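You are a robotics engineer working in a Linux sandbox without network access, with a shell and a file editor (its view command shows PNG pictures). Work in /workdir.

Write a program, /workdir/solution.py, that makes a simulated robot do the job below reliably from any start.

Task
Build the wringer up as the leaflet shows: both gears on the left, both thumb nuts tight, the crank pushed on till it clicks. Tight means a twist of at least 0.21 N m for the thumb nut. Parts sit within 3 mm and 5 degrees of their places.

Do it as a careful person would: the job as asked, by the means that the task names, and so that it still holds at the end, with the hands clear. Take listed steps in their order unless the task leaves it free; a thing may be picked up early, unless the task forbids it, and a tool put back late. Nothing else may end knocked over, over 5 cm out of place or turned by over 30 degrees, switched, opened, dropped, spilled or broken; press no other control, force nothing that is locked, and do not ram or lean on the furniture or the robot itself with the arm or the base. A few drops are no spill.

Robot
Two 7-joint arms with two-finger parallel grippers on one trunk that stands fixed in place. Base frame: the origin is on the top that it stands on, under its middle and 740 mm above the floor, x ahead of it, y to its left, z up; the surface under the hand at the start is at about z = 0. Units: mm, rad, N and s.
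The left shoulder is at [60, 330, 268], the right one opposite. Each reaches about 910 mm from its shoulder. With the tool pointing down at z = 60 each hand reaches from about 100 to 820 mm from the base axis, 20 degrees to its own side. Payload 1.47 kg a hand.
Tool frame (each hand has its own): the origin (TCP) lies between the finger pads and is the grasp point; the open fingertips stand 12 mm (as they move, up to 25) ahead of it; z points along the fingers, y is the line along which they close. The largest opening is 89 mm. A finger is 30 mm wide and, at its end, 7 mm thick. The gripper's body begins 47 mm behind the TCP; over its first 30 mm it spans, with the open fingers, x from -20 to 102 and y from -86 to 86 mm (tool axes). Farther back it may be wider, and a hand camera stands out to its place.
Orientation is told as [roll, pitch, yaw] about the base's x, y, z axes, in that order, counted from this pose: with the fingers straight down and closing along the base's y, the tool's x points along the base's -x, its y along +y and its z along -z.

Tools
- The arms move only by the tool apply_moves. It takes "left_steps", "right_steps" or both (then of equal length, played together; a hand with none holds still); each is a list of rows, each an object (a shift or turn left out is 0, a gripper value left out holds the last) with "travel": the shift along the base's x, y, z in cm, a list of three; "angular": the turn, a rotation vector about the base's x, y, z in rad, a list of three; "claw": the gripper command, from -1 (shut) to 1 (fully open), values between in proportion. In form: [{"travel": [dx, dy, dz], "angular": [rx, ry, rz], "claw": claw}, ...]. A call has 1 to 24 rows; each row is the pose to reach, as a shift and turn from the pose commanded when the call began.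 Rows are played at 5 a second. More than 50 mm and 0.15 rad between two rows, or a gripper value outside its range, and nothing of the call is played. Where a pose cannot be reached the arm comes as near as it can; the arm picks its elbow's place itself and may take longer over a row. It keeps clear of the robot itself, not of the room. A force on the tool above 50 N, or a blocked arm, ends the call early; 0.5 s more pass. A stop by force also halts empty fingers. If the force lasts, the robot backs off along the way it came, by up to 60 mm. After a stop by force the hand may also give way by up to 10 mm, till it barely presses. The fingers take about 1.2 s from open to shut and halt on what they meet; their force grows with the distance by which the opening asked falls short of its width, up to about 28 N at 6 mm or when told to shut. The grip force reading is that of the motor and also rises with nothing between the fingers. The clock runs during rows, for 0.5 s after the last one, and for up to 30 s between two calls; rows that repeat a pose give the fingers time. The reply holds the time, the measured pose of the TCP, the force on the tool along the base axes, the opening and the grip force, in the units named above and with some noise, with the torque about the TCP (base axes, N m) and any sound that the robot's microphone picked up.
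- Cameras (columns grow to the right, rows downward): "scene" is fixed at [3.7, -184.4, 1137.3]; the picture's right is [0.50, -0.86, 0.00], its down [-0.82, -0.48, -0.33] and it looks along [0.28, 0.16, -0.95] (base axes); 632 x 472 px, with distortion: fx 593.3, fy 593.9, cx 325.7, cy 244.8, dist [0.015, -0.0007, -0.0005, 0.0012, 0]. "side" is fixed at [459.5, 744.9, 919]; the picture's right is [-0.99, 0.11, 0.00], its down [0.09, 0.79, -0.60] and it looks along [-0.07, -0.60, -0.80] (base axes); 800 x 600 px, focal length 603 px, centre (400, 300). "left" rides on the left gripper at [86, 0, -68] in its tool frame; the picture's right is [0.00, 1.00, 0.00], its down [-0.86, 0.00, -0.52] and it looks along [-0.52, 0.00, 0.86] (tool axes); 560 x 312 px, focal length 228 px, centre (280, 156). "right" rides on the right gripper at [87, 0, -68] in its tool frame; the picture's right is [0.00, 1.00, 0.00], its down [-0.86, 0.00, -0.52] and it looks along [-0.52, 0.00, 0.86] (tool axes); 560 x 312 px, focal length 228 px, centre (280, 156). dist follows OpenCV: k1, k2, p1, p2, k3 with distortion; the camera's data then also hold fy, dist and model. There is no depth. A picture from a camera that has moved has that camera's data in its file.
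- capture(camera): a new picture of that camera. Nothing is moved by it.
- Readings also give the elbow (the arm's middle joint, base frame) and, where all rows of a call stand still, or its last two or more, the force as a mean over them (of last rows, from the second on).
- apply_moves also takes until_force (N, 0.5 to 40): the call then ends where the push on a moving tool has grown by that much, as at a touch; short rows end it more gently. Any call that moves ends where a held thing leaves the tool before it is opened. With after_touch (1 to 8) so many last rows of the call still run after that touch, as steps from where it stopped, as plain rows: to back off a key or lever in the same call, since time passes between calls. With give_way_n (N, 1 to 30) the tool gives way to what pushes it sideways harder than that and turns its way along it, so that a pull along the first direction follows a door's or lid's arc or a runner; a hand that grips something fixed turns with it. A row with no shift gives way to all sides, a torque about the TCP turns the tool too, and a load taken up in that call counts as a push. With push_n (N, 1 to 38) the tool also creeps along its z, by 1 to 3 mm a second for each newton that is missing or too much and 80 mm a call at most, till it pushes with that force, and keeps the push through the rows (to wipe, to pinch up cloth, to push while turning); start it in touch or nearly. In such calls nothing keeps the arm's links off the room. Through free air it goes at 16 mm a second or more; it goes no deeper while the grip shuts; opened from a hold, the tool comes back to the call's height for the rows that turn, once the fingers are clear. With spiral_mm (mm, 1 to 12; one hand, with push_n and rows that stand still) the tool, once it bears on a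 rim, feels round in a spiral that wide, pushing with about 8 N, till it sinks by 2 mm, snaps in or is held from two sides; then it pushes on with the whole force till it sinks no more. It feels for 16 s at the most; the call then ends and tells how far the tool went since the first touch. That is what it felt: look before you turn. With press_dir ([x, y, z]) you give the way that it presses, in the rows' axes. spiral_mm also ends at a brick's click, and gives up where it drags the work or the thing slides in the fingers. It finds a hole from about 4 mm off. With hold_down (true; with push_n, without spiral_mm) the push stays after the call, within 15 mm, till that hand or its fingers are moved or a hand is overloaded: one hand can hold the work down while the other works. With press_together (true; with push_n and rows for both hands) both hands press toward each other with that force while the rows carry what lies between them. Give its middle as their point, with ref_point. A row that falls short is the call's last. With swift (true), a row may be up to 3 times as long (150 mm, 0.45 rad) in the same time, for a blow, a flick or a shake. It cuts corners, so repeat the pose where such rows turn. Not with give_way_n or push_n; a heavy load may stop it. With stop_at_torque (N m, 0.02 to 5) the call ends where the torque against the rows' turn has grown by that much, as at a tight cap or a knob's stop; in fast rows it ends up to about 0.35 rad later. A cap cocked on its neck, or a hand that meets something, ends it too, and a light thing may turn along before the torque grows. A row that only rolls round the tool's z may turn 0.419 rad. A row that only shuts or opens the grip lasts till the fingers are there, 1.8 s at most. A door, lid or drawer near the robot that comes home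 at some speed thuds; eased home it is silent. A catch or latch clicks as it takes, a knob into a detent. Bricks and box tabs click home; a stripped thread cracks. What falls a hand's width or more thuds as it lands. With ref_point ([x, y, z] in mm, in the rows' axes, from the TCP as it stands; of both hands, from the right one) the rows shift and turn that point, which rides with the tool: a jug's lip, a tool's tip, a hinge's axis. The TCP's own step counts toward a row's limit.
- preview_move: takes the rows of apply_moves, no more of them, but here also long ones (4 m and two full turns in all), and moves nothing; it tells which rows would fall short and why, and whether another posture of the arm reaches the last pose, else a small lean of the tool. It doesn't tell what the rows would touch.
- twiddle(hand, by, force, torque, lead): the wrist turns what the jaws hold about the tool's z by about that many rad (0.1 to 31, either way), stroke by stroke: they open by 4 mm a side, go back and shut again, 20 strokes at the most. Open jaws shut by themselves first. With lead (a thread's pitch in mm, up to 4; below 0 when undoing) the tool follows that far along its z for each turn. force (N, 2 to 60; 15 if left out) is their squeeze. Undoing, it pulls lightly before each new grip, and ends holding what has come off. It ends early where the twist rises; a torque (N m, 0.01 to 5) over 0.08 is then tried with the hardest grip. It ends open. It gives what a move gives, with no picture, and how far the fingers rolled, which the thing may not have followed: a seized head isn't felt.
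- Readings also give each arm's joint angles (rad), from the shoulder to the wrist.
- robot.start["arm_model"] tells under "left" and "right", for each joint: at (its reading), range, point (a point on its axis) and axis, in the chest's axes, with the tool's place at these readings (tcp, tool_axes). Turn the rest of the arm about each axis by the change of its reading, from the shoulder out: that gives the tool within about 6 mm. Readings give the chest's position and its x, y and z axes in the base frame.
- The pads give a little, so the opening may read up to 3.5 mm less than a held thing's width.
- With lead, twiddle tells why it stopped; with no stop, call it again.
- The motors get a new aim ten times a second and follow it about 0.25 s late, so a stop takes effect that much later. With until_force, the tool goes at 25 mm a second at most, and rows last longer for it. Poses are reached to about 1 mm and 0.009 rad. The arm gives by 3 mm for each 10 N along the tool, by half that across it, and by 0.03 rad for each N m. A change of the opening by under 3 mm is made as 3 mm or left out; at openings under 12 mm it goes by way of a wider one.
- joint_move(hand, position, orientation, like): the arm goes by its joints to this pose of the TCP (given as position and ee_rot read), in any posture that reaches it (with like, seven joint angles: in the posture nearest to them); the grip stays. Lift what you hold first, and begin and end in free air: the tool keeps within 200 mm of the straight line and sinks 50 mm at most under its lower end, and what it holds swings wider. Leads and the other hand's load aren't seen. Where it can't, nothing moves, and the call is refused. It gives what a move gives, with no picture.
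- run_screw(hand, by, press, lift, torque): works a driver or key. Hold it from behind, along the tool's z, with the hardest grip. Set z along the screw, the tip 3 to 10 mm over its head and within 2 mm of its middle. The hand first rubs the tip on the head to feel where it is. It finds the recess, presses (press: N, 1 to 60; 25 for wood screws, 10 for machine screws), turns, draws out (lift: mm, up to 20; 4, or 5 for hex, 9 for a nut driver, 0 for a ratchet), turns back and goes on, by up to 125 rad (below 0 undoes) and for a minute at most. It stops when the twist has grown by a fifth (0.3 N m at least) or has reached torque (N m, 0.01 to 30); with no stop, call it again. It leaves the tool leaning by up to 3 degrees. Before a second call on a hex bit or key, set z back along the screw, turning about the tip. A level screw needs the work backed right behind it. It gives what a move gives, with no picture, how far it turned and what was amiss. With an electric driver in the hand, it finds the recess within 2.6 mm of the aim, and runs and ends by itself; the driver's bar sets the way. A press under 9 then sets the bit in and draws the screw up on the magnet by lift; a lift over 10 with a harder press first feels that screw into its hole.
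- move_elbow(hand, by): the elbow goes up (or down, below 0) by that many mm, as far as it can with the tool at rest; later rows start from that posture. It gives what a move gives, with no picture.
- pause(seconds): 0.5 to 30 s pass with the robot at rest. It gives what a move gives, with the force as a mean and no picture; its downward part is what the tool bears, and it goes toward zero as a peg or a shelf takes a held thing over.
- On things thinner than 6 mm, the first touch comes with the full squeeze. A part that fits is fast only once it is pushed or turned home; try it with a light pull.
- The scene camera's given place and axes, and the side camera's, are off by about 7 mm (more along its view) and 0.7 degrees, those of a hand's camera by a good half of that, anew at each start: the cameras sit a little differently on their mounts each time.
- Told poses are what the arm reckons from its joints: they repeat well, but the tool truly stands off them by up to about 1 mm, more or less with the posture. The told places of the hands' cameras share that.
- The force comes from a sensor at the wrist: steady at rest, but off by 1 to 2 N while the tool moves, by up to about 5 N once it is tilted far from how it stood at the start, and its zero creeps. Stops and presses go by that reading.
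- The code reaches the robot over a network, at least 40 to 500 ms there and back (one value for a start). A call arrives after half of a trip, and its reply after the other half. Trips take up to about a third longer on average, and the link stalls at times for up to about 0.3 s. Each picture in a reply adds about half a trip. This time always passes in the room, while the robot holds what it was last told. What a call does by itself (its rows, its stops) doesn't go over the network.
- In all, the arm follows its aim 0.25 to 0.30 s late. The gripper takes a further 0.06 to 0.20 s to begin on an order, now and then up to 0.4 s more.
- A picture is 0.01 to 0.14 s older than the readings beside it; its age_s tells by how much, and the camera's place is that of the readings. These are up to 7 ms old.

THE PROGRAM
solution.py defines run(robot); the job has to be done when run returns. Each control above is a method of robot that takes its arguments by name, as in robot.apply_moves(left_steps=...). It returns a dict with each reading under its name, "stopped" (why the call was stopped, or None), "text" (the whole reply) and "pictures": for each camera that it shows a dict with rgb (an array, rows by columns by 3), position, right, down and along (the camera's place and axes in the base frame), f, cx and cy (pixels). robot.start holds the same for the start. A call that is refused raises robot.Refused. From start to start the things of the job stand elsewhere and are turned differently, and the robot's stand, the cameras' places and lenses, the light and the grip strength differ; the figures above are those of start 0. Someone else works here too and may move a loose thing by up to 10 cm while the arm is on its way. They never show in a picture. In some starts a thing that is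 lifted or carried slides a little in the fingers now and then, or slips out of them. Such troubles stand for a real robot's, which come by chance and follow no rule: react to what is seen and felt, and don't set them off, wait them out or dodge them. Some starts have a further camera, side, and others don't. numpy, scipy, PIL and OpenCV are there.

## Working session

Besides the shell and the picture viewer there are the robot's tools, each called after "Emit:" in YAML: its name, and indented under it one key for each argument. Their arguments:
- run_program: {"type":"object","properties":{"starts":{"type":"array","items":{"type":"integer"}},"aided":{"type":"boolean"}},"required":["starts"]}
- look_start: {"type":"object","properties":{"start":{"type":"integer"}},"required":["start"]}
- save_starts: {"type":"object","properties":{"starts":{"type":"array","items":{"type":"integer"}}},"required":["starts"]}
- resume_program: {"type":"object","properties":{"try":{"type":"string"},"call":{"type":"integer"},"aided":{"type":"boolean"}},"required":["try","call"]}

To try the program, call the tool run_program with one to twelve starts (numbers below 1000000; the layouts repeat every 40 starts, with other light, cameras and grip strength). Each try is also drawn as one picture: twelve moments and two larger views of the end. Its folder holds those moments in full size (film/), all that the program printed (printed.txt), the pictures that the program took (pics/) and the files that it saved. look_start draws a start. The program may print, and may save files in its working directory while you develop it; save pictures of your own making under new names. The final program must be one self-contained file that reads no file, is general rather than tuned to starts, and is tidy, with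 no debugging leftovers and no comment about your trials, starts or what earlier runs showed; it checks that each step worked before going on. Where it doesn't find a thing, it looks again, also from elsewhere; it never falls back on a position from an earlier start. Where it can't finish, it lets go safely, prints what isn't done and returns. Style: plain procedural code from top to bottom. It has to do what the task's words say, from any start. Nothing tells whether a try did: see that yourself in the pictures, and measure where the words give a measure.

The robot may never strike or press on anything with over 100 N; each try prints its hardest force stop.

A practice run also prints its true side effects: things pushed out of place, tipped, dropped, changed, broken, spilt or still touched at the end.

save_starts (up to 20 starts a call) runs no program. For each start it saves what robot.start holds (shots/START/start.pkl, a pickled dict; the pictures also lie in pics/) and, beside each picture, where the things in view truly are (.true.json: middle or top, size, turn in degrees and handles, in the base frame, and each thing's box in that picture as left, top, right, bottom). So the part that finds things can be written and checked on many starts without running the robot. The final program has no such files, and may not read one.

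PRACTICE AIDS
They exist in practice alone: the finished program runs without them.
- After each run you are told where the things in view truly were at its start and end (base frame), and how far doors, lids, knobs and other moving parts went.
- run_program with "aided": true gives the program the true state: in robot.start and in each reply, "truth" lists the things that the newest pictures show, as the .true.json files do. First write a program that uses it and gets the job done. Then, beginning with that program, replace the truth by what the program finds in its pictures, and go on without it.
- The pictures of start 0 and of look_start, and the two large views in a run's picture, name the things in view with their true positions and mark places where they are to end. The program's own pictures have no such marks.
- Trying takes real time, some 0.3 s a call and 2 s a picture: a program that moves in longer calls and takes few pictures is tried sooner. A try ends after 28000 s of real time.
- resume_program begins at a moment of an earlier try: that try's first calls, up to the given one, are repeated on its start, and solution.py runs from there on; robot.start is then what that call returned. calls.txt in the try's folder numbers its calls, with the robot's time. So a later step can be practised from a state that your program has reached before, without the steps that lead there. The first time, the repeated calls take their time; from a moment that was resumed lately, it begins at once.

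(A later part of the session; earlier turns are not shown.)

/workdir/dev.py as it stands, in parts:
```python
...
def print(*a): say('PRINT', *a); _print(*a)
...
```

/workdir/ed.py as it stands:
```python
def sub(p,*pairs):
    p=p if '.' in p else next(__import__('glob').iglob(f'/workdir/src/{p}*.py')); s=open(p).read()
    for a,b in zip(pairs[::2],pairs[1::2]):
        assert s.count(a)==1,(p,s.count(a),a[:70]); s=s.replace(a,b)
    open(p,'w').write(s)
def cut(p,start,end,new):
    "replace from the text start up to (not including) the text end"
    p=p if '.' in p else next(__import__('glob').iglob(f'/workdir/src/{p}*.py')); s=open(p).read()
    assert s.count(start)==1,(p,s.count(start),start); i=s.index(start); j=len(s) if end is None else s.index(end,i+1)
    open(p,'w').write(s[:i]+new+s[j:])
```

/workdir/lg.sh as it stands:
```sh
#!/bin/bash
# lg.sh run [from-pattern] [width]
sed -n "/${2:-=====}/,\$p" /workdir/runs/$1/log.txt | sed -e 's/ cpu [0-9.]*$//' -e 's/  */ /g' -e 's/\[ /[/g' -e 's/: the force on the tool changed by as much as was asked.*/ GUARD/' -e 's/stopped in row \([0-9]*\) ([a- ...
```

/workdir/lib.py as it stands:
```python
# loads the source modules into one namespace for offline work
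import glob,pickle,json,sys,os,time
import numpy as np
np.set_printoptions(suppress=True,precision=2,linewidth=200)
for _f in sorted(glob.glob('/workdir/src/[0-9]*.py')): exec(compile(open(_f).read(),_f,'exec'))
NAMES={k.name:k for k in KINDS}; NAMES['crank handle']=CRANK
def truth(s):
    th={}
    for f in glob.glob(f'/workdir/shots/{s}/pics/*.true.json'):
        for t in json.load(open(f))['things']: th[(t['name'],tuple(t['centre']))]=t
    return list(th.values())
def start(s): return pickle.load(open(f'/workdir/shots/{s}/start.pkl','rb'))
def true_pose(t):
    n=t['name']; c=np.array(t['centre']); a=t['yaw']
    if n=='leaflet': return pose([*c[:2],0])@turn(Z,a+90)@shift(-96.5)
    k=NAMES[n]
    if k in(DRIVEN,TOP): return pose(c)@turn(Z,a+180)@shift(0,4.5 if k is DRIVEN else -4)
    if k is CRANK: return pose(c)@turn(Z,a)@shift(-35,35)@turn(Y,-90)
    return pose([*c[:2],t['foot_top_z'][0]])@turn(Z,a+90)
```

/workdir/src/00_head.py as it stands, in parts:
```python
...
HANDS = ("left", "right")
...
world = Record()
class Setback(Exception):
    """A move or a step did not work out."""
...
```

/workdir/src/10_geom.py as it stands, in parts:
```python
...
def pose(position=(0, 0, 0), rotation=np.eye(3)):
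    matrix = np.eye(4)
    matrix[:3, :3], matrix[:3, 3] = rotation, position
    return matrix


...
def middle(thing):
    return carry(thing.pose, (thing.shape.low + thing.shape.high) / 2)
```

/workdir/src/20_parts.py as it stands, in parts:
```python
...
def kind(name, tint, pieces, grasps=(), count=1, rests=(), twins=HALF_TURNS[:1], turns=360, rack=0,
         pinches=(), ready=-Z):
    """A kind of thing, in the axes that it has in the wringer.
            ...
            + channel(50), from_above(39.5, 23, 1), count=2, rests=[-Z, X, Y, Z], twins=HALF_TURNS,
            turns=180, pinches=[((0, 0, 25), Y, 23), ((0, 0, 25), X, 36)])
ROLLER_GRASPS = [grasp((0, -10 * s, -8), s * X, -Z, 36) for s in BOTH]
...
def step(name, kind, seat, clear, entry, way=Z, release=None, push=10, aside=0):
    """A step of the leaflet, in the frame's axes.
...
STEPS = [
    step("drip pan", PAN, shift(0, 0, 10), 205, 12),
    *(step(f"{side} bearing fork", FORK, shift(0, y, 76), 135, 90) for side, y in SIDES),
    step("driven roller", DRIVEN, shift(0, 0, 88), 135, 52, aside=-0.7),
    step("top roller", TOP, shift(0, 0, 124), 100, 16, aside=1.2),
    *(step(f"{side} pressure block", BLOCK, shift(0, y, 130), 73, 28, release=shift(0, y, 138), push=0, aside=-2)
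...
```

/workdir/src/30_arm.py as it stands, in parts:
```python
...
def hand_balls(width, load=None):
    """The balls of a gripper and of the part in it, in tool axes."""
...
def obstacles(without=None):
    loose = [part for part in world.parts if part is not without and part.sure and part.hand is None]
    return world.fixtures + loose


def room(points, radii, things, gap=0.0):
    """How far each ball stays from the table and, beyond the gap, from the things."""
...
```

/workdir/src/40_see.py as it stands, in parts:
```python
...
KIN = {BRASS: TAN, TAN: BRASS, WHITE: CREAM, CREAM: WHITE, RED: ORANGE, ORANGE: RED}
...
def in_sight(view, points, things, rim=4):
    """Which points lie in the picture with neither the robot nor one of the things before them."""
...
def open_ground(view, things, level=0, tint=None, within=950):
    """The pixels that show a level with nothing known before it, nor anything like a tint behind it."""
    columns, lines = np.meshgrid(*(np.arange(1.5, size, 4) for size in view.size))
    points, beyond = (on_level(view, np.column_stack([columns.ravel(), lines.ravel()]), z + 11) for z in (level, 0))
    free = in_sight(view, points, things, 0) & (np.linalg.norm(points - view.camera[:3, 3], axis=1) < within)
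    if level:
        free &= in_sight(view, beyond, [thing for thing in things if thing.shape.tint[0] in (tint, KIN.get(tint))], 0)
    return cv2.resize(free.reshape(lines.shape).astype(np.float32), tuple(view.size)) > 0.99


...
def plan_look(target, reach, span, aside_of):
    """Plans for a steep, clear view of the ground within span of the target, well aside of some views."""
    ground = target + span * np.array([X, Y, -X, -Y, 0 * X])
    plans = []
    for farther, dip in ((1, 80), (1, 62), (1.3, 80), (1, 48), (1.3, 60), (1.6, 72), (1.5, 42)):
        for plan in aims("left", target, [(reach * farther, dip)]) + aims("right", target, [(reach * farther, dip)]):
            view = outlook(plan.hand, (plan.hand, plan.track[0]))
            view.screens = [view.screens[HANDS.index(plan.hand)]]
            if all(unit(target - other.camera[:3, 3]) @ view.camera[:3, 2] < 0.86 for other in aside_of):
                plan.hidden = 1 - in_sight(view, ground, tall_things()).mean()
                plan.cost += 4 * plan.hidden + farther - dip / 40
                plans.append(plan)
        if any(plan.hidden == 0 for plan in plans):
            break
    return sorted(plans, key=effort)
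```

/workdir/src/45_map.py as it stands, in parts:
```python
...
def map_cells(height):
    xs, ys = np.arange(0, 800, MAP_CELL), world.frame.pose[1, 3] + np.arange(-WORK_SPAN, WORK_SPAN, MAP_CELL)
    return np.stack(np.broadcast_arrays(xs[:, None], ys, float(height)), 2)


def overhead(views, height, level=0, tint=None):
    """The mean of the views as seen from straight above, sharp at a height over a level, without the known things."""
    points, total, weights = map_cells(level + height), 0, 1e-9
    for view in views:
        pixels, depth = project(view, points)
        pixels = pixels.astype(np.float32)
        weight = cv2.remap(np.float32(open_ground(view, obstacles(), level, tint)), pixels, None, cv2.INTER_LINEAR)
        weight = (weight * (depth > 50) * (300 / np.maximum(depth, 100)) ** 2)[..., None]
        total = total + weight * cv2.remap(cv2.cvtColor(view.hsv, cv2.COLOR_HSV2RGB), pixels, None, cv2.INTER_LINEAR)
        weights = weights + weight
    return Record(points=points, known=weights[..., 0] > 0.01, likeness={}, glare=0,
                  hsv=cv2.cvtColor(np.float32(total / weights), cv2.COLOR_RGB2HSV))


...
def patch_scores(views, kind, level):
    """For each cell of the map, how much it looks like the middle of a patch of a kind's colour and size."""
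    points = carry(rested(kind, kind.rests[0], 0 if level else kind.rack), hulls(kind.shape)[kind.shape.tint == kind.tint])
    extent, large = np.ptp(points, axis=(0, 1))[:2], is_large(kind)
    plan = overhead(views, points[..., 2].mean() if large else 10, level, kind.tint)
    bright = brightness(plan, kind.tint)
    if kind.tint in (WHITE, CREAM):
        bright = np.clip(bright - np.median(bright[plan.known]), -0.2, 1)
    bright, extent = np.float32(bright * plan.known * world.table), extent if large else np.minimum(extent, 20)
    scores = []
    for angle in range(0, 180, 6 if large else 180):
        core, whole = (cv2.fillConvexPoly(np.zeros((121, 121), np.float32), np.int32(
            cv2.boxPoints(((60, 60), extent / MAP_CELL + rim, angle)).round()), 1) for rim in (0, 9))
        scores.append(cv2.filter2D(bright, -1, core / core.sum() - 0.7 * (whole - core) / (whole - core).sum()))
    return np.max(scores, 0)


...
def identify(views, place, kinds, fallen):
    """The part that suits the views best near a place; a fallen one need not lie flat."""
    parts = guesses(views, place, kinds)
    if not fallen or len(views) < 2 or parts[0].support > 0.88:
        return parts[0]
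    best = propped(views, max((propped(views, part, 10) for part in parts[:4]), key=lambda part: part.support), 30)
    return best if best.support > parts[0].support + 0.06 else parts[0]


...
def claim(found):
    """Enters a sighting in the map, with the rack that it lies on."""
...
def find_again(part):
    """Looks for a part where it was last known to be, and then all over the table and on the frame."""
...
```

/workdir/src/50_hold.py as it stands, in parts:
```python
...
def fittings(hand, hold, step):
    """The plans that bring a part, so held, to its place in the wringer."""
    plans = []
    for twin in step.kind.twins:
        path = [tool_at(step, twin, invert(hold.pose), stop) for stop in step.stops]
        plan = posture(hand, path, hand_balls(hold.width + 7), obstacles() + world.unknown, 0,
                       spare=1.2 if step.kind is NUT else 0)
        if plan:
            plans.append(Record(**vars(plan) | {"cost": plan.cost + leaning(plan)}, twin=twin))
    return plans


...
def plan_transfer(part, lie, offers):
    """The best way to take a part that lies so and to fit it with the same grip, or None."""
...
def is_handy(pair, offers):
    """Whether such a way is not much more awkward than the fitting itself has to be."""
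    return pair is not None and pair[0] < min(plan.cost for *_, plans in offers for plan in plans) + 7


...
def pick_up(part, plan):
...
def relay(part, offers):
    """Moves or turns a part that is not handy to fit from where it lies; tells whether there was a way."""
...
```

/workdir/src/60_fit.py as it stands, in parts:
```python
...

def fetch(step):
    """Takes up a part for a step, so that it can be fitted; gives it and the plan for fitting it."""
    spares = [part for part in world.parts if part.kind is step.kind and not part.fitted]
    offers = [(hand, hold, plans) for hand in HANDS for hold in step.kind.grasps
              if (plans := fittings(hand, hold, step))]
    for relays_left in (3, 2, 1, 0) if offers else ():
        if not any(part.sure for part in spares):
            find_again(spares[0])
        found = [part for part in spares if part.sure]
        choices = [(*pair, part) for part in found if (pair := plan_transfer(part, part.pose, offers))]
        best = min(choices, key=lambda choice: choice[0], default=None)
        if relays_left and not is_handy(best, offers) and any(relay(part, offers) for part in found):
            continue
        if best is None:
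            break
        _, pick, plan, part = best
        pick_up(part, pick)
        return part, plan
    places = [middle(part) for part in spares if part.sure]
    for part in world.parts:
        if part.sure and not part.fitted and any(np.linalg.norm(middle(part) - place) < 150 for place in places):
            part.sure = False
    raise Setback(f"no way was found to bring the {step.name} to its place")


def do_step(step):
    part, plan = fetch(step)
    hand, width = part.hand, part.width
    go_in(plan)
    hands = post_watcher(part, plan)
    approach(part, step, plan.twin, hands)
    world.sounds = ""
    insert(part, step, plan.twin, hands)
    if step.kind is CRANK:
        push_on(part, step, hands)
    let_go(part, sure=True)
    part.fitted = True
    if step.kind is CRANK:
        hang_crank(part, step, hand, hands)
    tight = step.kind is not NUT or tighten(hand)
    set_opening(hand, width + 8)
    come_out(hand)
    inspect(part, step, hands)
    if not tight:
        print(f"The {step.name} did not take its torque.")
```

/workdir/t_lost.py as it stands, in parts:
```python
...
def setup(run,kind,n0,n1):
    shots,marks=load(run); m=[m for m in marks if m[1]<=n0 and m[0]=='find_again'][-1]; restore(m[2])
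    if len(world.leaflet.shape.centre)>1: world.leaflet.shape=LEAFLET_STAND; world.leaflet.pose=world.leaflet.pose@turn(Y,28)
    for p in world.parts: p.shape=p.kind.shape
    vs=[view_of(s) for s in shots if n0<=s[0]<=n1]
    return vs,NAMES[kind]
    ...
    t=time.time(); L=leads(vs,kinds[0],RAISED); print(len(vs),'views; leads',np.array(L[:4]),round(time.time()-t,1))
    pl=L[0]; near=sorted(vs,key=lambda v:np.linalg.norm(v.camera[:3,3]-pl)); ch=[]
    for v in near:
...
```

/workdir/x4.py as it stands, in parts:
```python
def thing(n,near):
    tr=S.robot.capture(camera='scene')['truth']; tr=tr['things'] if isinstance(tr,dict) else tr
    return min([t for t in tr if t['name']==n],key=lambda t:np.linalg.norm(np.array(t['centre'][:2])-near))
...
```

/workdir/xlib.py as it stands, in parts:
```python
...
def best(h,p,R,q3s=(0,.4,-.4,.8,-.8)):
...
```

View /workdir/v/a.png

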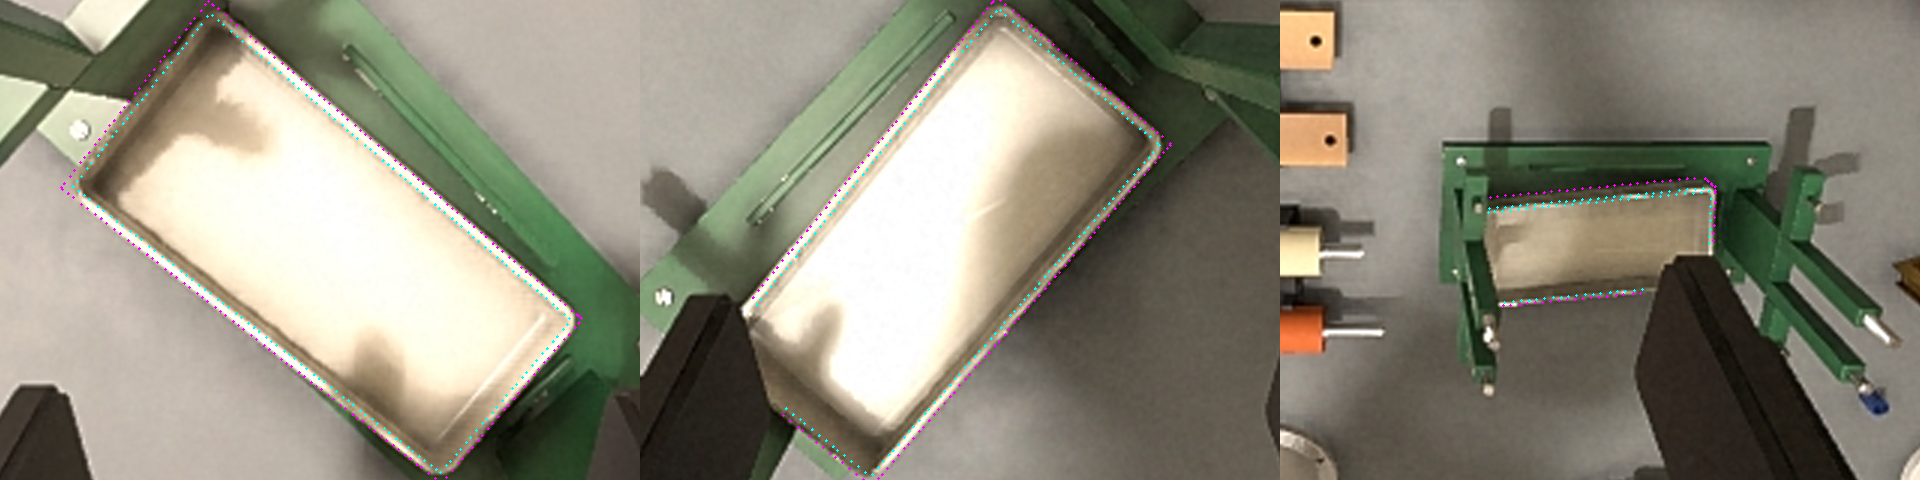

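```bash
cd /workdir; (python3 t_lost.py 017_start46 "driven roller" 383 410; cp v/a.png v/a1.png;  python3 t_lost.py 017_start53 "top roller" 472 520; cp v/a.png v/a2.png; python3 t_lost.py 017_start50 "bearing fork" 270 330; cp v/a.png v/a3.png;  python3 t_lost.py 017_start53 "crank handle" 1646 1700; cp v/a.png v/a4.png; python3 t_lost.py 017_start43 "crank handle" 2948 3000; cp v/a.png v/a5.png) 2>&1 | cut -c1-250; python3 -c "
import cv2,numpy as np
cv2.imwrite('v/a.png',cv2.resize(np.vstack([cv2.imread(f'v/a{i}.png') for i in range(1,6)]),None,fx=.7,fy=.7,interpolation=cv2.INTER_AREA))"
```

```text
['driven roller', 'bearing fork']
truth {'([285.0, 340.0, 41.0], 0.0, 90)'}
7 views; leads [[285.  345.9  38. ]
 [285.  305.9  12. ]
 [285.  385.9  38. ]
 [285.  265.9  12. ]] 12.0
[(395, 273)]
1 driven roller 0.77 [284.4  350.31  55.88] up [0. 0. 1.] hd 0 0.2
2 driven roller 0.77 [284.4  350.31  55.88] up [0. 0. 1.] hd 0 0.2
3 driven roller 0.77 [284.4  350.31  55.88] up [0. 0. 1.] hd 0 0.2
['top roller', 'bearing fork']
truth {'([261.0, 412.0, 40.0], 8.0, 97)'}
11 views; leads [[260.   429.23  25.  ]
 [247.5  469.23  12.  ]
 [265.   389.23  12.  ]
 [397.5  416.73  90.  ]] 18.3
[(508, 183), (513, 214), (488, 286)]
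1 top roller 0.82 [260.76 419.39  43.54] up [-0.    0.03  1.  ] hd 10 0.2
2 top roller 0.91 [262.85 412.68  42.3 ] up [-0.    0.12  0.99] hd 10 5.3
3 top roller 0.91 [262.65 411.91  41.75] up [-0.    0.12  0.99] hd 10 7.6
['drip pan']
truth {'([321.0, -96.0, 26.0], -135.0, 90)', '([340.0, 60.0, 101.0], 89.0, 0)', '([340.0, 60.0, 192.0], 90.0, 1)'}
19 views; leads [[  20.   -532.54   90.  ]
 [ 242.5  -502.54  103.  ]
 [ 735.   -252.54   77.  ]
 [ 192.5   -30.04  142.  ]] 29.8
[(321, 104), (305, 527)]
1 pressure block 0.61 [  18.84 -548.16  101.89] up [ 0.   -1.   -0.03] hd -171 1.3
2 pressure block 0.67 [   9.28 -548.16  104.08] up [ 0.06 -1.   -0.03] hd -120 4.6
3 pressure block 0.64 [  20.82 -548.24  100.55] up [ 0.18 -0.98 -0.03] hd -100 4.6
['top roller', 'crank', 'bearing fork']
truth set()
13 views; leads [[  0.   469.23 142.  ]
 [ 40.   456.73 155.  ]
 [ 60.   421.73 155.  ]
 [  2.5  509.23 129.  ]] 20.8
[]
Traceback (most recent call last):
  File "/workdir/t_lost.py", line 20, in <module>
    t=time.time(); f=identify(ch[:n],pl,kinds,True); print(n,f.kind.name,round(f.support,2),middle(f),'up',f.pose[2,:3],'hd',round(heading_of(f.pose)),round(time.time()-t,1))
                     ~~~~~~~~^^^^^^^^^^^^^^^^^^^^^^
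  File "/workdir/src/45_map.py", line 136, in identify
    return parts[0]
           ~~~~~^^^
IndexError: list index out of range
['crank']
truth {'([573.0, 119.0, 15.0], 81.0, 88)'}
15 views; leads [[   0.   -134.37  168.  ]
 [  40.   -126.87  168.  ]
 [ 517.5  -161.87   51.  ]
 [ 540.    168.13   12.  ]] 24.4
[]
Traceback (most recent call last):
  File "/workdir/t_lost.py", line 20, in <module>
    t=time.time(); f=identify(ch[:n],pl,kinds,True); print(n,f.kind.name,round(f.support,2),middle(f),'up',f.pose[2,:3],'hd',round(heading_of(f.pose)),round(time.time()-t,1))
                     ~~~~~~~~^^^^^^^^^^^^^^^^^^^^^^
  File "/workdir/src/45_map.py", line 136, in identify
    return parts[0]
           ~~~~~^^^
IndexError: list index out of range
```

```bash
cd /workdir; cat > e.py <<'EOF'
from ed import *
sub('45','''    return np.max(scores, 0)
''','''    borne = not level or room(map_cells(level), 0.45 * extent.max() + 18, obstacles() + world.racks) < 0
    return np.max(scores, 0) * borne
''')
sub('t_lost.py',"m[1]<=n0 and m[0]=='find_again'][-1]","m[1]<=n1 and m[0]=='find_again'][-1]")
EOF
python3 e.py; ./lg.sh 017_start50 "===== right bearing" 140 | head -24;  ./lg.sh 017_start53 "DROP crank" 140 | head -14; ./lg.sh 017_start43 "DROP crank" 140 | head -14; ./lg.sh 017_start53 "===== right bearing" 140 | head -14
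```

```text
[280 558] ===== right bearing fork
[288 576] identify 1 views at [295. -405.]: pressure block 0.95 [279.1 -410.8 11. ] up [0. 0. 1.]
[288 576] claim TRUTH [([279.0, -411.0, 11.0], 22.0, 0)]
[318 631] identify 1 views at [80. -545.]: bearing fork 0.59 [58.7 -562.3 18. ] up [-1. -0. -0.]
[321 636] identify 2 views at [80. -545.]: bearing fork 0.59 [53.9 -561.4 24.7] up [-0. -0. 1.]
[324 643] identify 3 views at [80. -545.]: bearing fork 0.39 [54.2 -561.5 24.8] up [-0. -0. 1.]
[353 699] identify 1 views at [65. -545.]: bearing fork 0.57 [40.9 -562. 17.9] up [-1. -0. 0.]
[356 704] identify 2 views at [65. -545.]: bearing fork 0.47 [41.1 -562. 17.9] up [-1. -0. -0.]
[359 710] identify 3 views at [65. -545.]: pressure block 0.36 [38. -563.8 10.5] up [0. 0. 1.]
[390 768] identify 1 views at [262.5 270. ]: pressure block 0.30 [241.8 236.8 9.8] up [0. -0.8 -0.6]
[390 768] PRINT right bearing fork: the bearing fork was not found
[390 768] ===== right bearing fork
[390 768] PRINT right bearing fork: not found again
[390 768] ===== right bearing fork
[390 768] PRINT right bearing fork: not found again
[390 768] ===== right bearing fork
[390 768] PRINT right bearing fork: not found again
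[390 768] ===== right bearing fork
[390 768] PRINT right bearing fork: not found again
[390 768] ===== right bearing fork
[390 768] PRINT right bearing fork: not found again
[390 768] ===== right bearing fork
[390 768] PRINT right bearing fork: not found again
[390 768] ===== right bearing fork
[1645 2985] DROP crank tilt -8 pace 10 from [561.7 381.5 126. ]
[1645 2985] PRINT crank: dropped on purpose
[1645 2985] ===== crank
[1653 2996] identify 1 views at [252.5 404.2]: top roller 0.74 [263.4 413.8 30.8] up [0. -0. 1.]
[1656 3001] identify 2 views at [252.5 404.2]: top roller 0.47 [262.2 412.6 30.8] up [-0. 0. 1.]
[1659 3006] identify 3 views at [252.5 404.2]: top roller 0.55 [263.2 412.5 31.1] up [0. 0. 1.]
[1664 3017] identify 1 views at [260. 364.2]: top roller 0.69 [261.8 415.8 30.8] up [0. -0. 1.]
[1669 3026] identify 2 views at [260. 364.2]: top roller 0.56 [261.2 414.9 30.7] up [-0. 0. 1.]
[1672 3032] identify 3 views at [260. 364.2]: top roller 0.49 [263.5 411.4 30.9] up [0. 0. 1.]
[1677 3043] identify 1 views at [242.5 444.2]: top roller 0.71 [262. 413. 30.7] up [0. 0. 1.]
[1680 3048] identify 2 views at [242.5 444.2]: top roller 0.56 [260.9 411.7 30.7] up [0. 0. 1.]
[1683 3053] identify 3 views at [242.5 444.2]: top roller 0.51 [260.4 411.5 31.2] up [-0. 0. 1.]
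[1688 3065] identify 1 views at [280. 326.7]: pressure block 0.28 [283.8 348.1 11.5] up [0. -1. -0.]
[1693 3076] identify 1 views at [265. 396.7]: pressure block 0.21 [275.8 376.2 18. ] up [-1. -0. -0.]
[2947 5844] DROP crank tilt 0 pace 0 from [573.8 226.6 119.6]
[2947 5844] PRINT crank: dropped on purpose
[2947 5844] ===== crank
[2948 5844] joint_move left [384.4, 573.7, 383.6] [0.7, 0.2, -1.0] 38.1 | hardest press of base, trunk or arm so far: 35 N / stops so far: 1
[2949 5849] joint_move right [514.5, 166.1, 251.9] [1.0, 2.5, -0.6] 88.8 | hardest press of base, trunk or arm so far: 35 N / stops so far: 
[2950 5851] pause right [514.2, 166.2, 251.9] [1.3, 2.6, -0.5] 88.8 | hardest press of base, trunk or arm so far: 35 N / stops so far: 1
[2952 5852] joint_move right [474.5, 78.8, 268.2] [0.9, 2.9, -0.6] 88.8 | hardest press of base, trunk or arm so far: 35 N / stops so far: 1
[2953 5855] pause right [474.8, 79.3, 268.1] [1.4, 2.7, -0.6] 88.8 | hardest press of base, trunk or arm so far: 35 N / stops so far: 1
[2954 5856] identify 1 views at [535. 140.6]: crank 0.34 [532. 131. 35.] up [-0. -1. -0.]
[2955 5856] joint_move right [509.1, 180.2, 185.3] [1.6, 2.7, -0.6] 88.8 | hardest press of base, trunk or arm so far: 35 N / stops so far: 
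[2956 5860] pause right [509.0, 180.1, 185.4] [1.2, 2.5, -0.7] 88.8 | hardest press of base, trunk or arm so far: 35 N / stops so far: 1
[2957 5861] identify 1 views at [580. 180.6]: crank 0.41 [585.1 136.5 35. ] up [0. -1. -0.]
[2958 5861] joint_move left [652.2, 245.7, 170.7] [1.2, 0.1, -0.9] 38.1 | hardest press of base, trunk or arm so far: 35 N / stops so far: 1
[2959 5866] am left [652.1, 245.6, 170.7] [1.3, 0.1, -1.0] 88.8 | hardest press of base, trunk or arm so far: 35 N / stops so far: 1
[271 492] ===== right bearing fork
[308 555] identify 1 views at [285. 419.2]: pressure block 0.23 [280.8 404.1 11. ] up [0. -0. 1.]
[311 560] identify 1 views at [292.5 339.2]: thumb nut 0.22 [281.8 366. 13.7] up [-1. -0. -0.]
[314 564] identify 1 views at [292.5 444.2]: bearing fork 0.43 [280.1 420.2 18. ] up [-1. 0. 0.]
[319 576] identify 2 views at [292.5 444.2]: bearing fork 0.26 [280.6 419.7 17.9] up [-1. 0. -0.]
[350 628] identify 1 views at [287.5 344.2]: thumb nut 0.25 [282.6 369.9 13.7] up [-1. -0. -0.]
[383 683] identify 1 views at [285. 339.2]: pressure block 0.27 [287.7 332.2 11.5] up [-0. -1. -0.]
[386 687] identify 1 views at [285. 386.7]: pressure block 0.20 [277.3 373.1 11. ] up [-0. 0. 1.]
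[386 687] PRINT right bearing fork: the bearing fork was not found
[386 687] ===== right bearing fork
[386 687] PRINT right bearing fork: not found again
[386 687] ===== right bearing fork
[386 687] PRINT right bearing fork: not found again
[386 687] ===== right bearing fork
```

```bash
cd /workdir; cat > e.py <<'EOF'
from ed import *
sub('45','return best if best.support > parts[0].support + 0.06 else parts[0]','return best if best.support > max(parts[0].support + 0.06, 0.72) else parts[0]')
EOF
python3 e.py; (python3 t_lost.py 017_start50 "bearing fork" 290 317; cp v/a.png v/a3.png;  python3 t_lost.py 017_start53 "crank handle" 1646 1790; cp v/a.png v/a4.png; python3 t_lost.py 017_start43 "crank handle" 2948 2975; cp v/a.png v/a5.png) 2>&1 | cut -c1-250; python3 -c "
import cv2,numpy as np
cv2.imwrite('v/a.png',cv2.resize(np.vstack([cv2.imread(f'v/a{i}.png') for i in range(2,6)]),None,fx=.7,fy=.7,interpolation=cv2.INTER_AREA))"
```

```text
['bearing fork']
truth {'([321.0, -96.0, 26.0], -135.0, 90)', '([340.0, 60.0, 101.0], 89.0, 0)'}
8 views; leads [[ 735.    207.46  155.  ]
 [ 735.   -252.54   77.  ]
 [ 135.   -532.54   25.  ]
 [ 692.5  -247.54  103.  ]] 15.5
[(298, 437)]
1 bearing fork 0 [749.18 220.54 180.  ] up [0. 0. 1.] hd 44 0.6
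2 bearing fork 0 [749.18 220.54 180.  ] up [0. 0. 1.] hd 44 0.6
3 bearing fork 0 [749.18 220.54 180.  ] up [0. 0. 1.] hd 44 0.6
['top roller', 'crank', 'bearing fork']
truth set()
37 views; leads [[500.    11.73  51.  ]
 [505.    51.73  51.  ]] 57.1
[(1720, 450), (1783, 547), (1717, 593)]
1 crank 0.44 [487.75 -25.13  63.  ] up [ 1.  0. -0.] hd -106 0.3
2 crank 0.45 [515.24  21.98  85.77] up [ 0. -1. -0.] hd -127 2.6
3 crank 0.55 [536.87  46.35  63.03] up [-1.  0.  0.] hd 96 3.2
['crank']
truth {'([573.0, 119.0, 15.0], 81.0, 88)'}
8 views; leads [[ 512.5  -106.87   64.  ]
 [ 525.    143.13   12.  ]
 [ 560.    163.13   12.  ]
 [ 532.5  -141.87   64.  ]] 21.5
[]
Traceback (most recent call last):
  File "/workdir/t_lost.py", line 20, in <module>
    t=time.time(); f=identify(ch[:n],pl,kinds,True); print(n,f.kind.name,round(f.support,2),middle(f),'up',f.pose[2,:3],'hd',round(heading_of(f.pose)),round(time.time()-t,1))
                     ~~~~~~~~^^^^^^^^^^^^^^^^^^^^^^
  File "/workdir/src/45_map.py", line 137, in identify
    return parts[0]
           ~~~~~^^^
IndexError: list index out of range
```

```bash
cd /workdir; cat > e.py <<'EOF'
from ed import *
sub('40','''        free &= in_sight(view, beyond, [thing for thing in things if thing.shape.tint[0] in (tint, KIN.get(tint))], 0)
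''','''        alike = [thing for thing in things if thing.shape.tint[0] in (tint, KIN.get(tint))]
        free &= in_sight(view, beyond, alike + [world.leaflet], 0)
''')
sub('45','''    points, total, weights = map_cells(level + height), 0, 1e-9''','''    points, total, weights, count = map_cells(level + height), 0, 1e-9, 0''',
'''        weights = weights + weight
    return Record(points=points, known=weights[..., 0] > 0.01, likeness={}, glare=0,''','''        weights, count = weights + weight, count + (weight[..., 0] > 0.01)
    return Record(known=count > bool(level), likeness={}, glare=0,''',
'''0.45 * extent.max() + 18, obstacles() + world.racks) < 0''','''0.45 * extent.max() + 18, bearers) < 0''',
'''    borne = not level''','''    bearers = [world.frame] + world.racks + [part for part in world.parts if part.sure]
    borne = not level''')
sub('t_lost.py','pl=L[0];','pl=L[int(sys.argv[5]) if len(sys.argv)>5 else 0];')
EOF
python3 e.py; (python3 t_lost.py 017_start50 "bearing fork" 290 317; cp v/a.png v/a3.png; python3 t_lost.py 017_start43 "crank handle" 2948 2975; cp v/a.png v/a4.png) 2>&1 | cut -c1-250; python3 -c "
import cv2,numpy as np
cv2.imwrite('v/a.png',cv2.resize(np.vstack([cv2.imread(f'v/a{i}.png') for i in range(2,5)]),None,fx=.7,fy=.7,interpolation=cv2.INTER_AREA))"
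```

```text
['bearing fork']
truth {'([321.0, -96.0, 26.0], -135.0, 90)', '([340.0, 60.0, 101.0], 89.0, 0)'}
8 views; leads [[ 315.   -115.04   12.  ]
 [ 135.   -532.54   25.  ]
 [  87.5  -535.04   12.  ]
 [  12.5  -532.54   25.  ]] 15.7
[(314, 481), (298, 552), (305, 791)]
1 pressure block 0.56 [ 338.96 -104.46   23.5 ] up [ 0. -1.  0.] hd -113 0.7
2 bearing fork 0.88 [321.48 -96.26  23.56] up [-0. -1. -0.] hd 91 1.2
3 bearing fork 0.88 [321.48 -96.26  23.56] up [-0. -1. -0.] hd 91 1.9
['crank']
truth {'([573.0, 119.0, 15.0], 81.0, 88)'}
8 views; leads [[525.   143.13  12.  ]
 [560.   163.13  12.  ]
 [525.   183.13  12.  ]
 [562.5  123.13  12.  ]] 20.3
[(2971, 246), (2964, 276), (2961, 326)]
1 crank 0.37 [541.03 122.09  46.72] up [-0. -1. -0.] hd -79 0.3
2 crank 0.34 [526.76 123.68  23.98] up [-1. -0.  0.] hd -94 2.8
3 crank 0.35 [566.1  118.39  23.99] up [ 1. -0. -0.] hd -42 3.2
```

View /workdir/v/a.png

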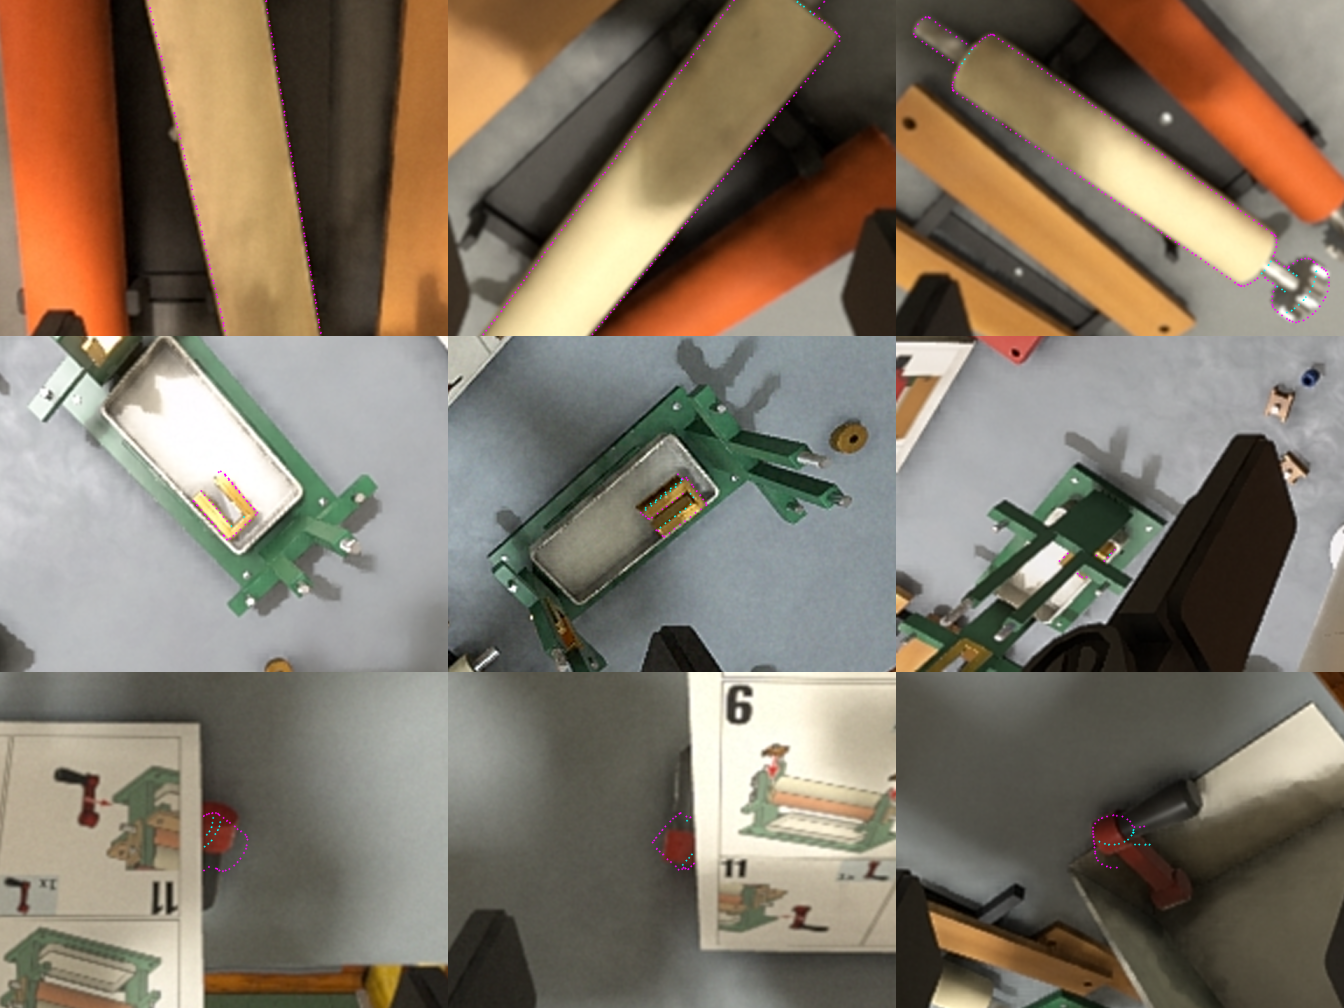

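```bash
cd /workdir; cat >> t_lost.py <<'EOF'
    from t_plan import dry
    world.racks=list({tuple(r.pose[:2,3].round(-1)):r for r in world.racks}.values())[:5]
    claim(f); st=[s for s in STEPS if s.kind is f.kind][-1]; p=next(p for p in world.parts if p.kind is f.kind and not p.fitted)
    print(dry(st,[p])[1])
EOF
(python3 t_lost.py 017_start50 "bearing fork" 290 317; python3 t_lost.py 017_start53 "top roller" 472 520 ) 2>&1 | cut -c1-250 &
(python3 t_lost.py 018_start42 "drip pan" 151 165 ) 2>&1 | cut -c1-250; wait
```

```text
['drip pan']
truth set()
4 views; leads [[327.5   49.69  12.  ]
 [325.    89.69  25.  ]
 [332.5    9.69  25.  ]
 [320.   129.69  25.  ]] 29.5
[(157, 276), (161, 286)]
1 drip pan 0.66 [328.34  45.56  22.38] up [-0.01 -0.01  1.  ] hd 6 0.3
2 drip pan 0.9 [327.66  58.68  24.99] up [-0.07  0.03  1.  ] hd 5 6.2
3 drip pan 0.9 [327.5   58.47  24.66] up [-0.1   0.03  1.  ] hd 5 5.0
NOOFFER(drip pan)
['bearing fork']
truth {'([340.0, 60.0, 101.0], 89.0, 0)', '([321.0, -96.0, 26.0], -135.0, 90)'}
8 views; leads [[ 315.   -115.04   12.  ]
 [ 135.   -532.54   25.  ]
 [  87.5  -535.04   12.  ]
 [  12.5  -532.54   25.  ]] 32.4
[(314, 481), (298, 552), (305, 791)]
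1 pressure block 0.56 [ 338.96 -104.46   23.5 ] up [ 0. -1.  0.] hd -113 0.6
2 bearing fork 0.88 [321.48 -96.26  23.56] up [-0. -1. -0.] hd 91 1.6
3 bearing fork 0.88 [321.48 -96.26  23.56] up [-0. -1. -0.] hd 91 2.8
FAIL(right bearing fork)
['top roller', 'bearing fork']
truth {'([261.0, 412.0, 40.0], 8.0, 97)'}
11 views; leads [[260.   429.23  25.  ]
 [250.   469.23  12.  ]
 [265.   389.23  12.  ]
 [397.5  416.73  90.  ]] 22.3
[(508, 183), (513, 214), (488, 286)]
1 top roller 0.82 [260.76 419.39  43.54] up [-0.    0.03  1.  ] hd 10 0.2
2 top roller 0.91 [262.85 412.68  42.3 ] up [-0.    0.12  0.99] hd 10 4.6
3 top roller 0.91 [262.65 411.91  41.75] up [-0.    0.12  0.99] hd 10 6.8
r1.0
```

```bash
cd /workdir; cat > e.py <<'EOF'
from ed import *
sub('20','turns=180, pinches=[((0, 0, 25), Y, 23), ((0, 0, 25), X, 36)])','turns=180, pinches=[((0, 0, 25), Y, 23), ((0, 0, 25), X, 36), ((0, 0, 25), Z, 50)])')
sub('50','''    plans = []
    for twin in step.kind.twins:''','''    things, plans = world.fixtures + world.unknown + [part for part in world.parts if part.fitted], []
    for twin in step.kind.twins:''','''hand_balls(hold.width + 7), obstacles() + world.unknown, 0,
                       spare=''','''hand_balls(hold.width + 7), things, 0, spare=''')
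cut('60','def fetch(','def do_step(','''def fetch(step):
    """Takes up a part for a step, so that it can be fitted; gives it and the plan for fitting it."""
    spares = [part for part in world.parts if part.kind is step.kind and not part.fitted]
    offers = [(hand, hold, plans) for hand in HANDS for hold in step.kind.grasps
              if (plans := fittings(hand, hold, step))]
    for relays_left in (3, 2, 1, 0) if offers else ():
        for part in spares:
            if not part.sure:
                find_again(part)
        choices = [(*pair, part) for part in spares if (pair := plan_transfer(part, part.pose, offers))]
        best = min(choices, key=lambda choice: choice[0], default=None)
        if relays_left and not is_handy(best, offers) and any(relay(part, offers) for part in spares):
            continue
        if best is None:
            break
        _, pick, plan, part = best
        pick_up(part, pick)
        return part, plan
    places = [middle(part) for part in spares if part.sure]
    for part in world.parts:
        if part.sure and not part.fitted and any(np.linalg.norm(middle(part) - place) < 150 for place in places):
            part.sure = False
    raise Setback(f"no way was found to bring the {step.name} to its place")


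''')
EOF
python3 e.py; (python3 t_lost.py 017_start50 "bearing fork" 290 317) 2>&1 | tail -1 &
(python3 t_lost.py 018_start42 "drip pan" 151 165 ) 2>&1 | tail -1; wait; grep -n "slip\|left the" runs/01[2-8]*/log.txt | grep -v PRINT | sed -e 's/  */ /g' | cut -c1-170
```

```text
FAIL(right bearing fork)
l0.5
runs/012_start8/log.txt:131:[532 1122] apply_moves right [333.0, -681.7, 49.3] [-0.7, -0.1, 0.4] 0.0 | stopped in row 1 (right hand): the held thing left the tool; the co
runs/012_start8/log.txt:166:[595 1397] joint_move right [420.6, -474.1, 477.5] [-1.8, -1.4, 0.3] 17.6 | heard: thud / stopped (right hand): the held thing left the tool; 
runs/012_start8/log.txt:181: raise Setback(f"the {part.kind.name} left the {hand} hand")
runs/012_start8/log.txt:182:<run_path>.Setback: the feed board left the right hand
runs/013_start27/log.txt:315:[922 2375] joint_move left [393.6, 288.4, 114.7] [-0.3, 1.0, 0.3] 0.0 | heard: thud / stopped (left hand): the held thing left the tool; the 
runs/013_start27/log.txt:327:[963 2457] apply_moves left [410.0, 257.3, 89.1] [0.0, -1.2, -0.4] 0.0 | stopped in row 4 (left hand): the held thing left the tool; the comm
runs/013_start8/log.txt:142:[537 1307] apply_moves right [279.8, -577.3, 98.9] [-1.8, -0.1, 0.1] 0.0 | stopped in row 5 (right hand): the held thing left the tool; the co
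runs/013_start8/log.txt:164:[598 1482] joint_move left [248.2, -248.5, 181.5] [0.4, -0.3, 1.3] 6.3 | stopped (left hand): the held thing left the tool; the commanded pose
runs/015_start27/log.txt:174:[643 1515] joint_move left [423.2, 404.6, 207.5] [-1.0, 0.3, -0.4] 12.0 | stopped (left hand): the held thing left the tool; the commanded po
runs/015_start27/log.txt:201:[715 1645] joint_move right [324.0, 323.4, 112.9] [0.8, 0.6, -0.1] 0.0 | stopped (right hand): the held thing left the tool; the commanded po
runs/015_start8/log.txt:115:[455 857] apply_moves right [421.3, -448.2, 120.5] [-1.0, -0.1, -0.1] 0.0 | heard: thud / stopped in row 5 (right hand): the held thing left t
runs/015_start8/log.txt:147:[560 1018] apply_moves right [334.4, -680.9, 46.3] [-1.0, -0.2, -0.2] 0.0 | stopped in row 3 (right hand): the held thing left the tool; the c
runs/015_start8/log.txt:203:[726 1657] joint_move left [653.4, 135.3, 190.0] [-0.5, -1.4, 1.8] 0.0 | heard: thud / stopped (left hand): the held thing left the tool; the 
runs/015_start8/log.txt:218:[787 1777] joint_move right [334.5, 142.6, 212.0] [-0.9, 0.5, 0.6] 0.0 | heard: thud, thud / stopped (right hand): the held thing left the too
runs/017_start45/log.txt:139:[441 801] joint_move left [329.9, -200.5, 246.7] [-1.4, -0.9, -3.0] 0.0 | heard: thud / stopped (left hand): the held thing left the tool; th
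runs/017_start45/log.txt:306:[946 1647] apply_moves right [222.9, -656.8, 162.4] [1.3, -1.3, -0.9] 0.0 | heard: thud / stopped in row 11 (right hand): the held thing left
runs/017_start45/log.txt:401:[1122 1978] apply_moves right [473.8, 74.9, 118.4] [0.6, -0.2, -0.7] 14.4 | stopped in row 5 (right hand): the held thing left the tool; the 
runs/017_start46/log.txt:364:[879 1729] apply_moves right [533.7, -282.1, 119.0] [-0.3, -0.8, 0.2] 45.3 | heard: thud / stopped in row 5 (right hand): the held thing left
runs/017_start46/log.txt:367:[880 1731] joint_move right [533.7, -282.1, 118.7] [-0.2, -0.7, 0.5] 0.0 | stopped (right hand): the held thing left the tool; the commanded 
runs/017_start46/log.txt:379:[922 1801] apply_moves right [536.7, -281.8, 51.7] [-0.1, -0.6, 0.5] 39.3 | stopped in row 3 (right hand): the held thing left the tool; the 
runs/017_start46/log.txt:408:[1005 1936] apply_moves left [287.2, -175.3, 46.2] [-0.9, -1.4, -0.3] 0.0 | stopped in row 3 (left hand): the held thing left the tool; the c
runs/017_start46/log.txt:563:[1355 2672] joint_move left [654.0, 391.2, 188.4] [-0.3, 0.3, -1.0] 0.0 | stopped (left hand): the held thing left the tool; the commanded po
runs/018_start42/log.txt:24:[150 299] joint_move right [299.5, 36.8, 246.6] [0.1, 0.1, -0.3] 0.0 | heard: thud / stopped (right hand): the held thing left the tool; the c
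runs/018_start44/log.txt:97:[329 620] joint_move right [417.0, -563.0, 146.8] [5.1, 6.0, 1.8] 0.0 | heard: thud / stopped (right hand): the held thing left the tool; the 
```

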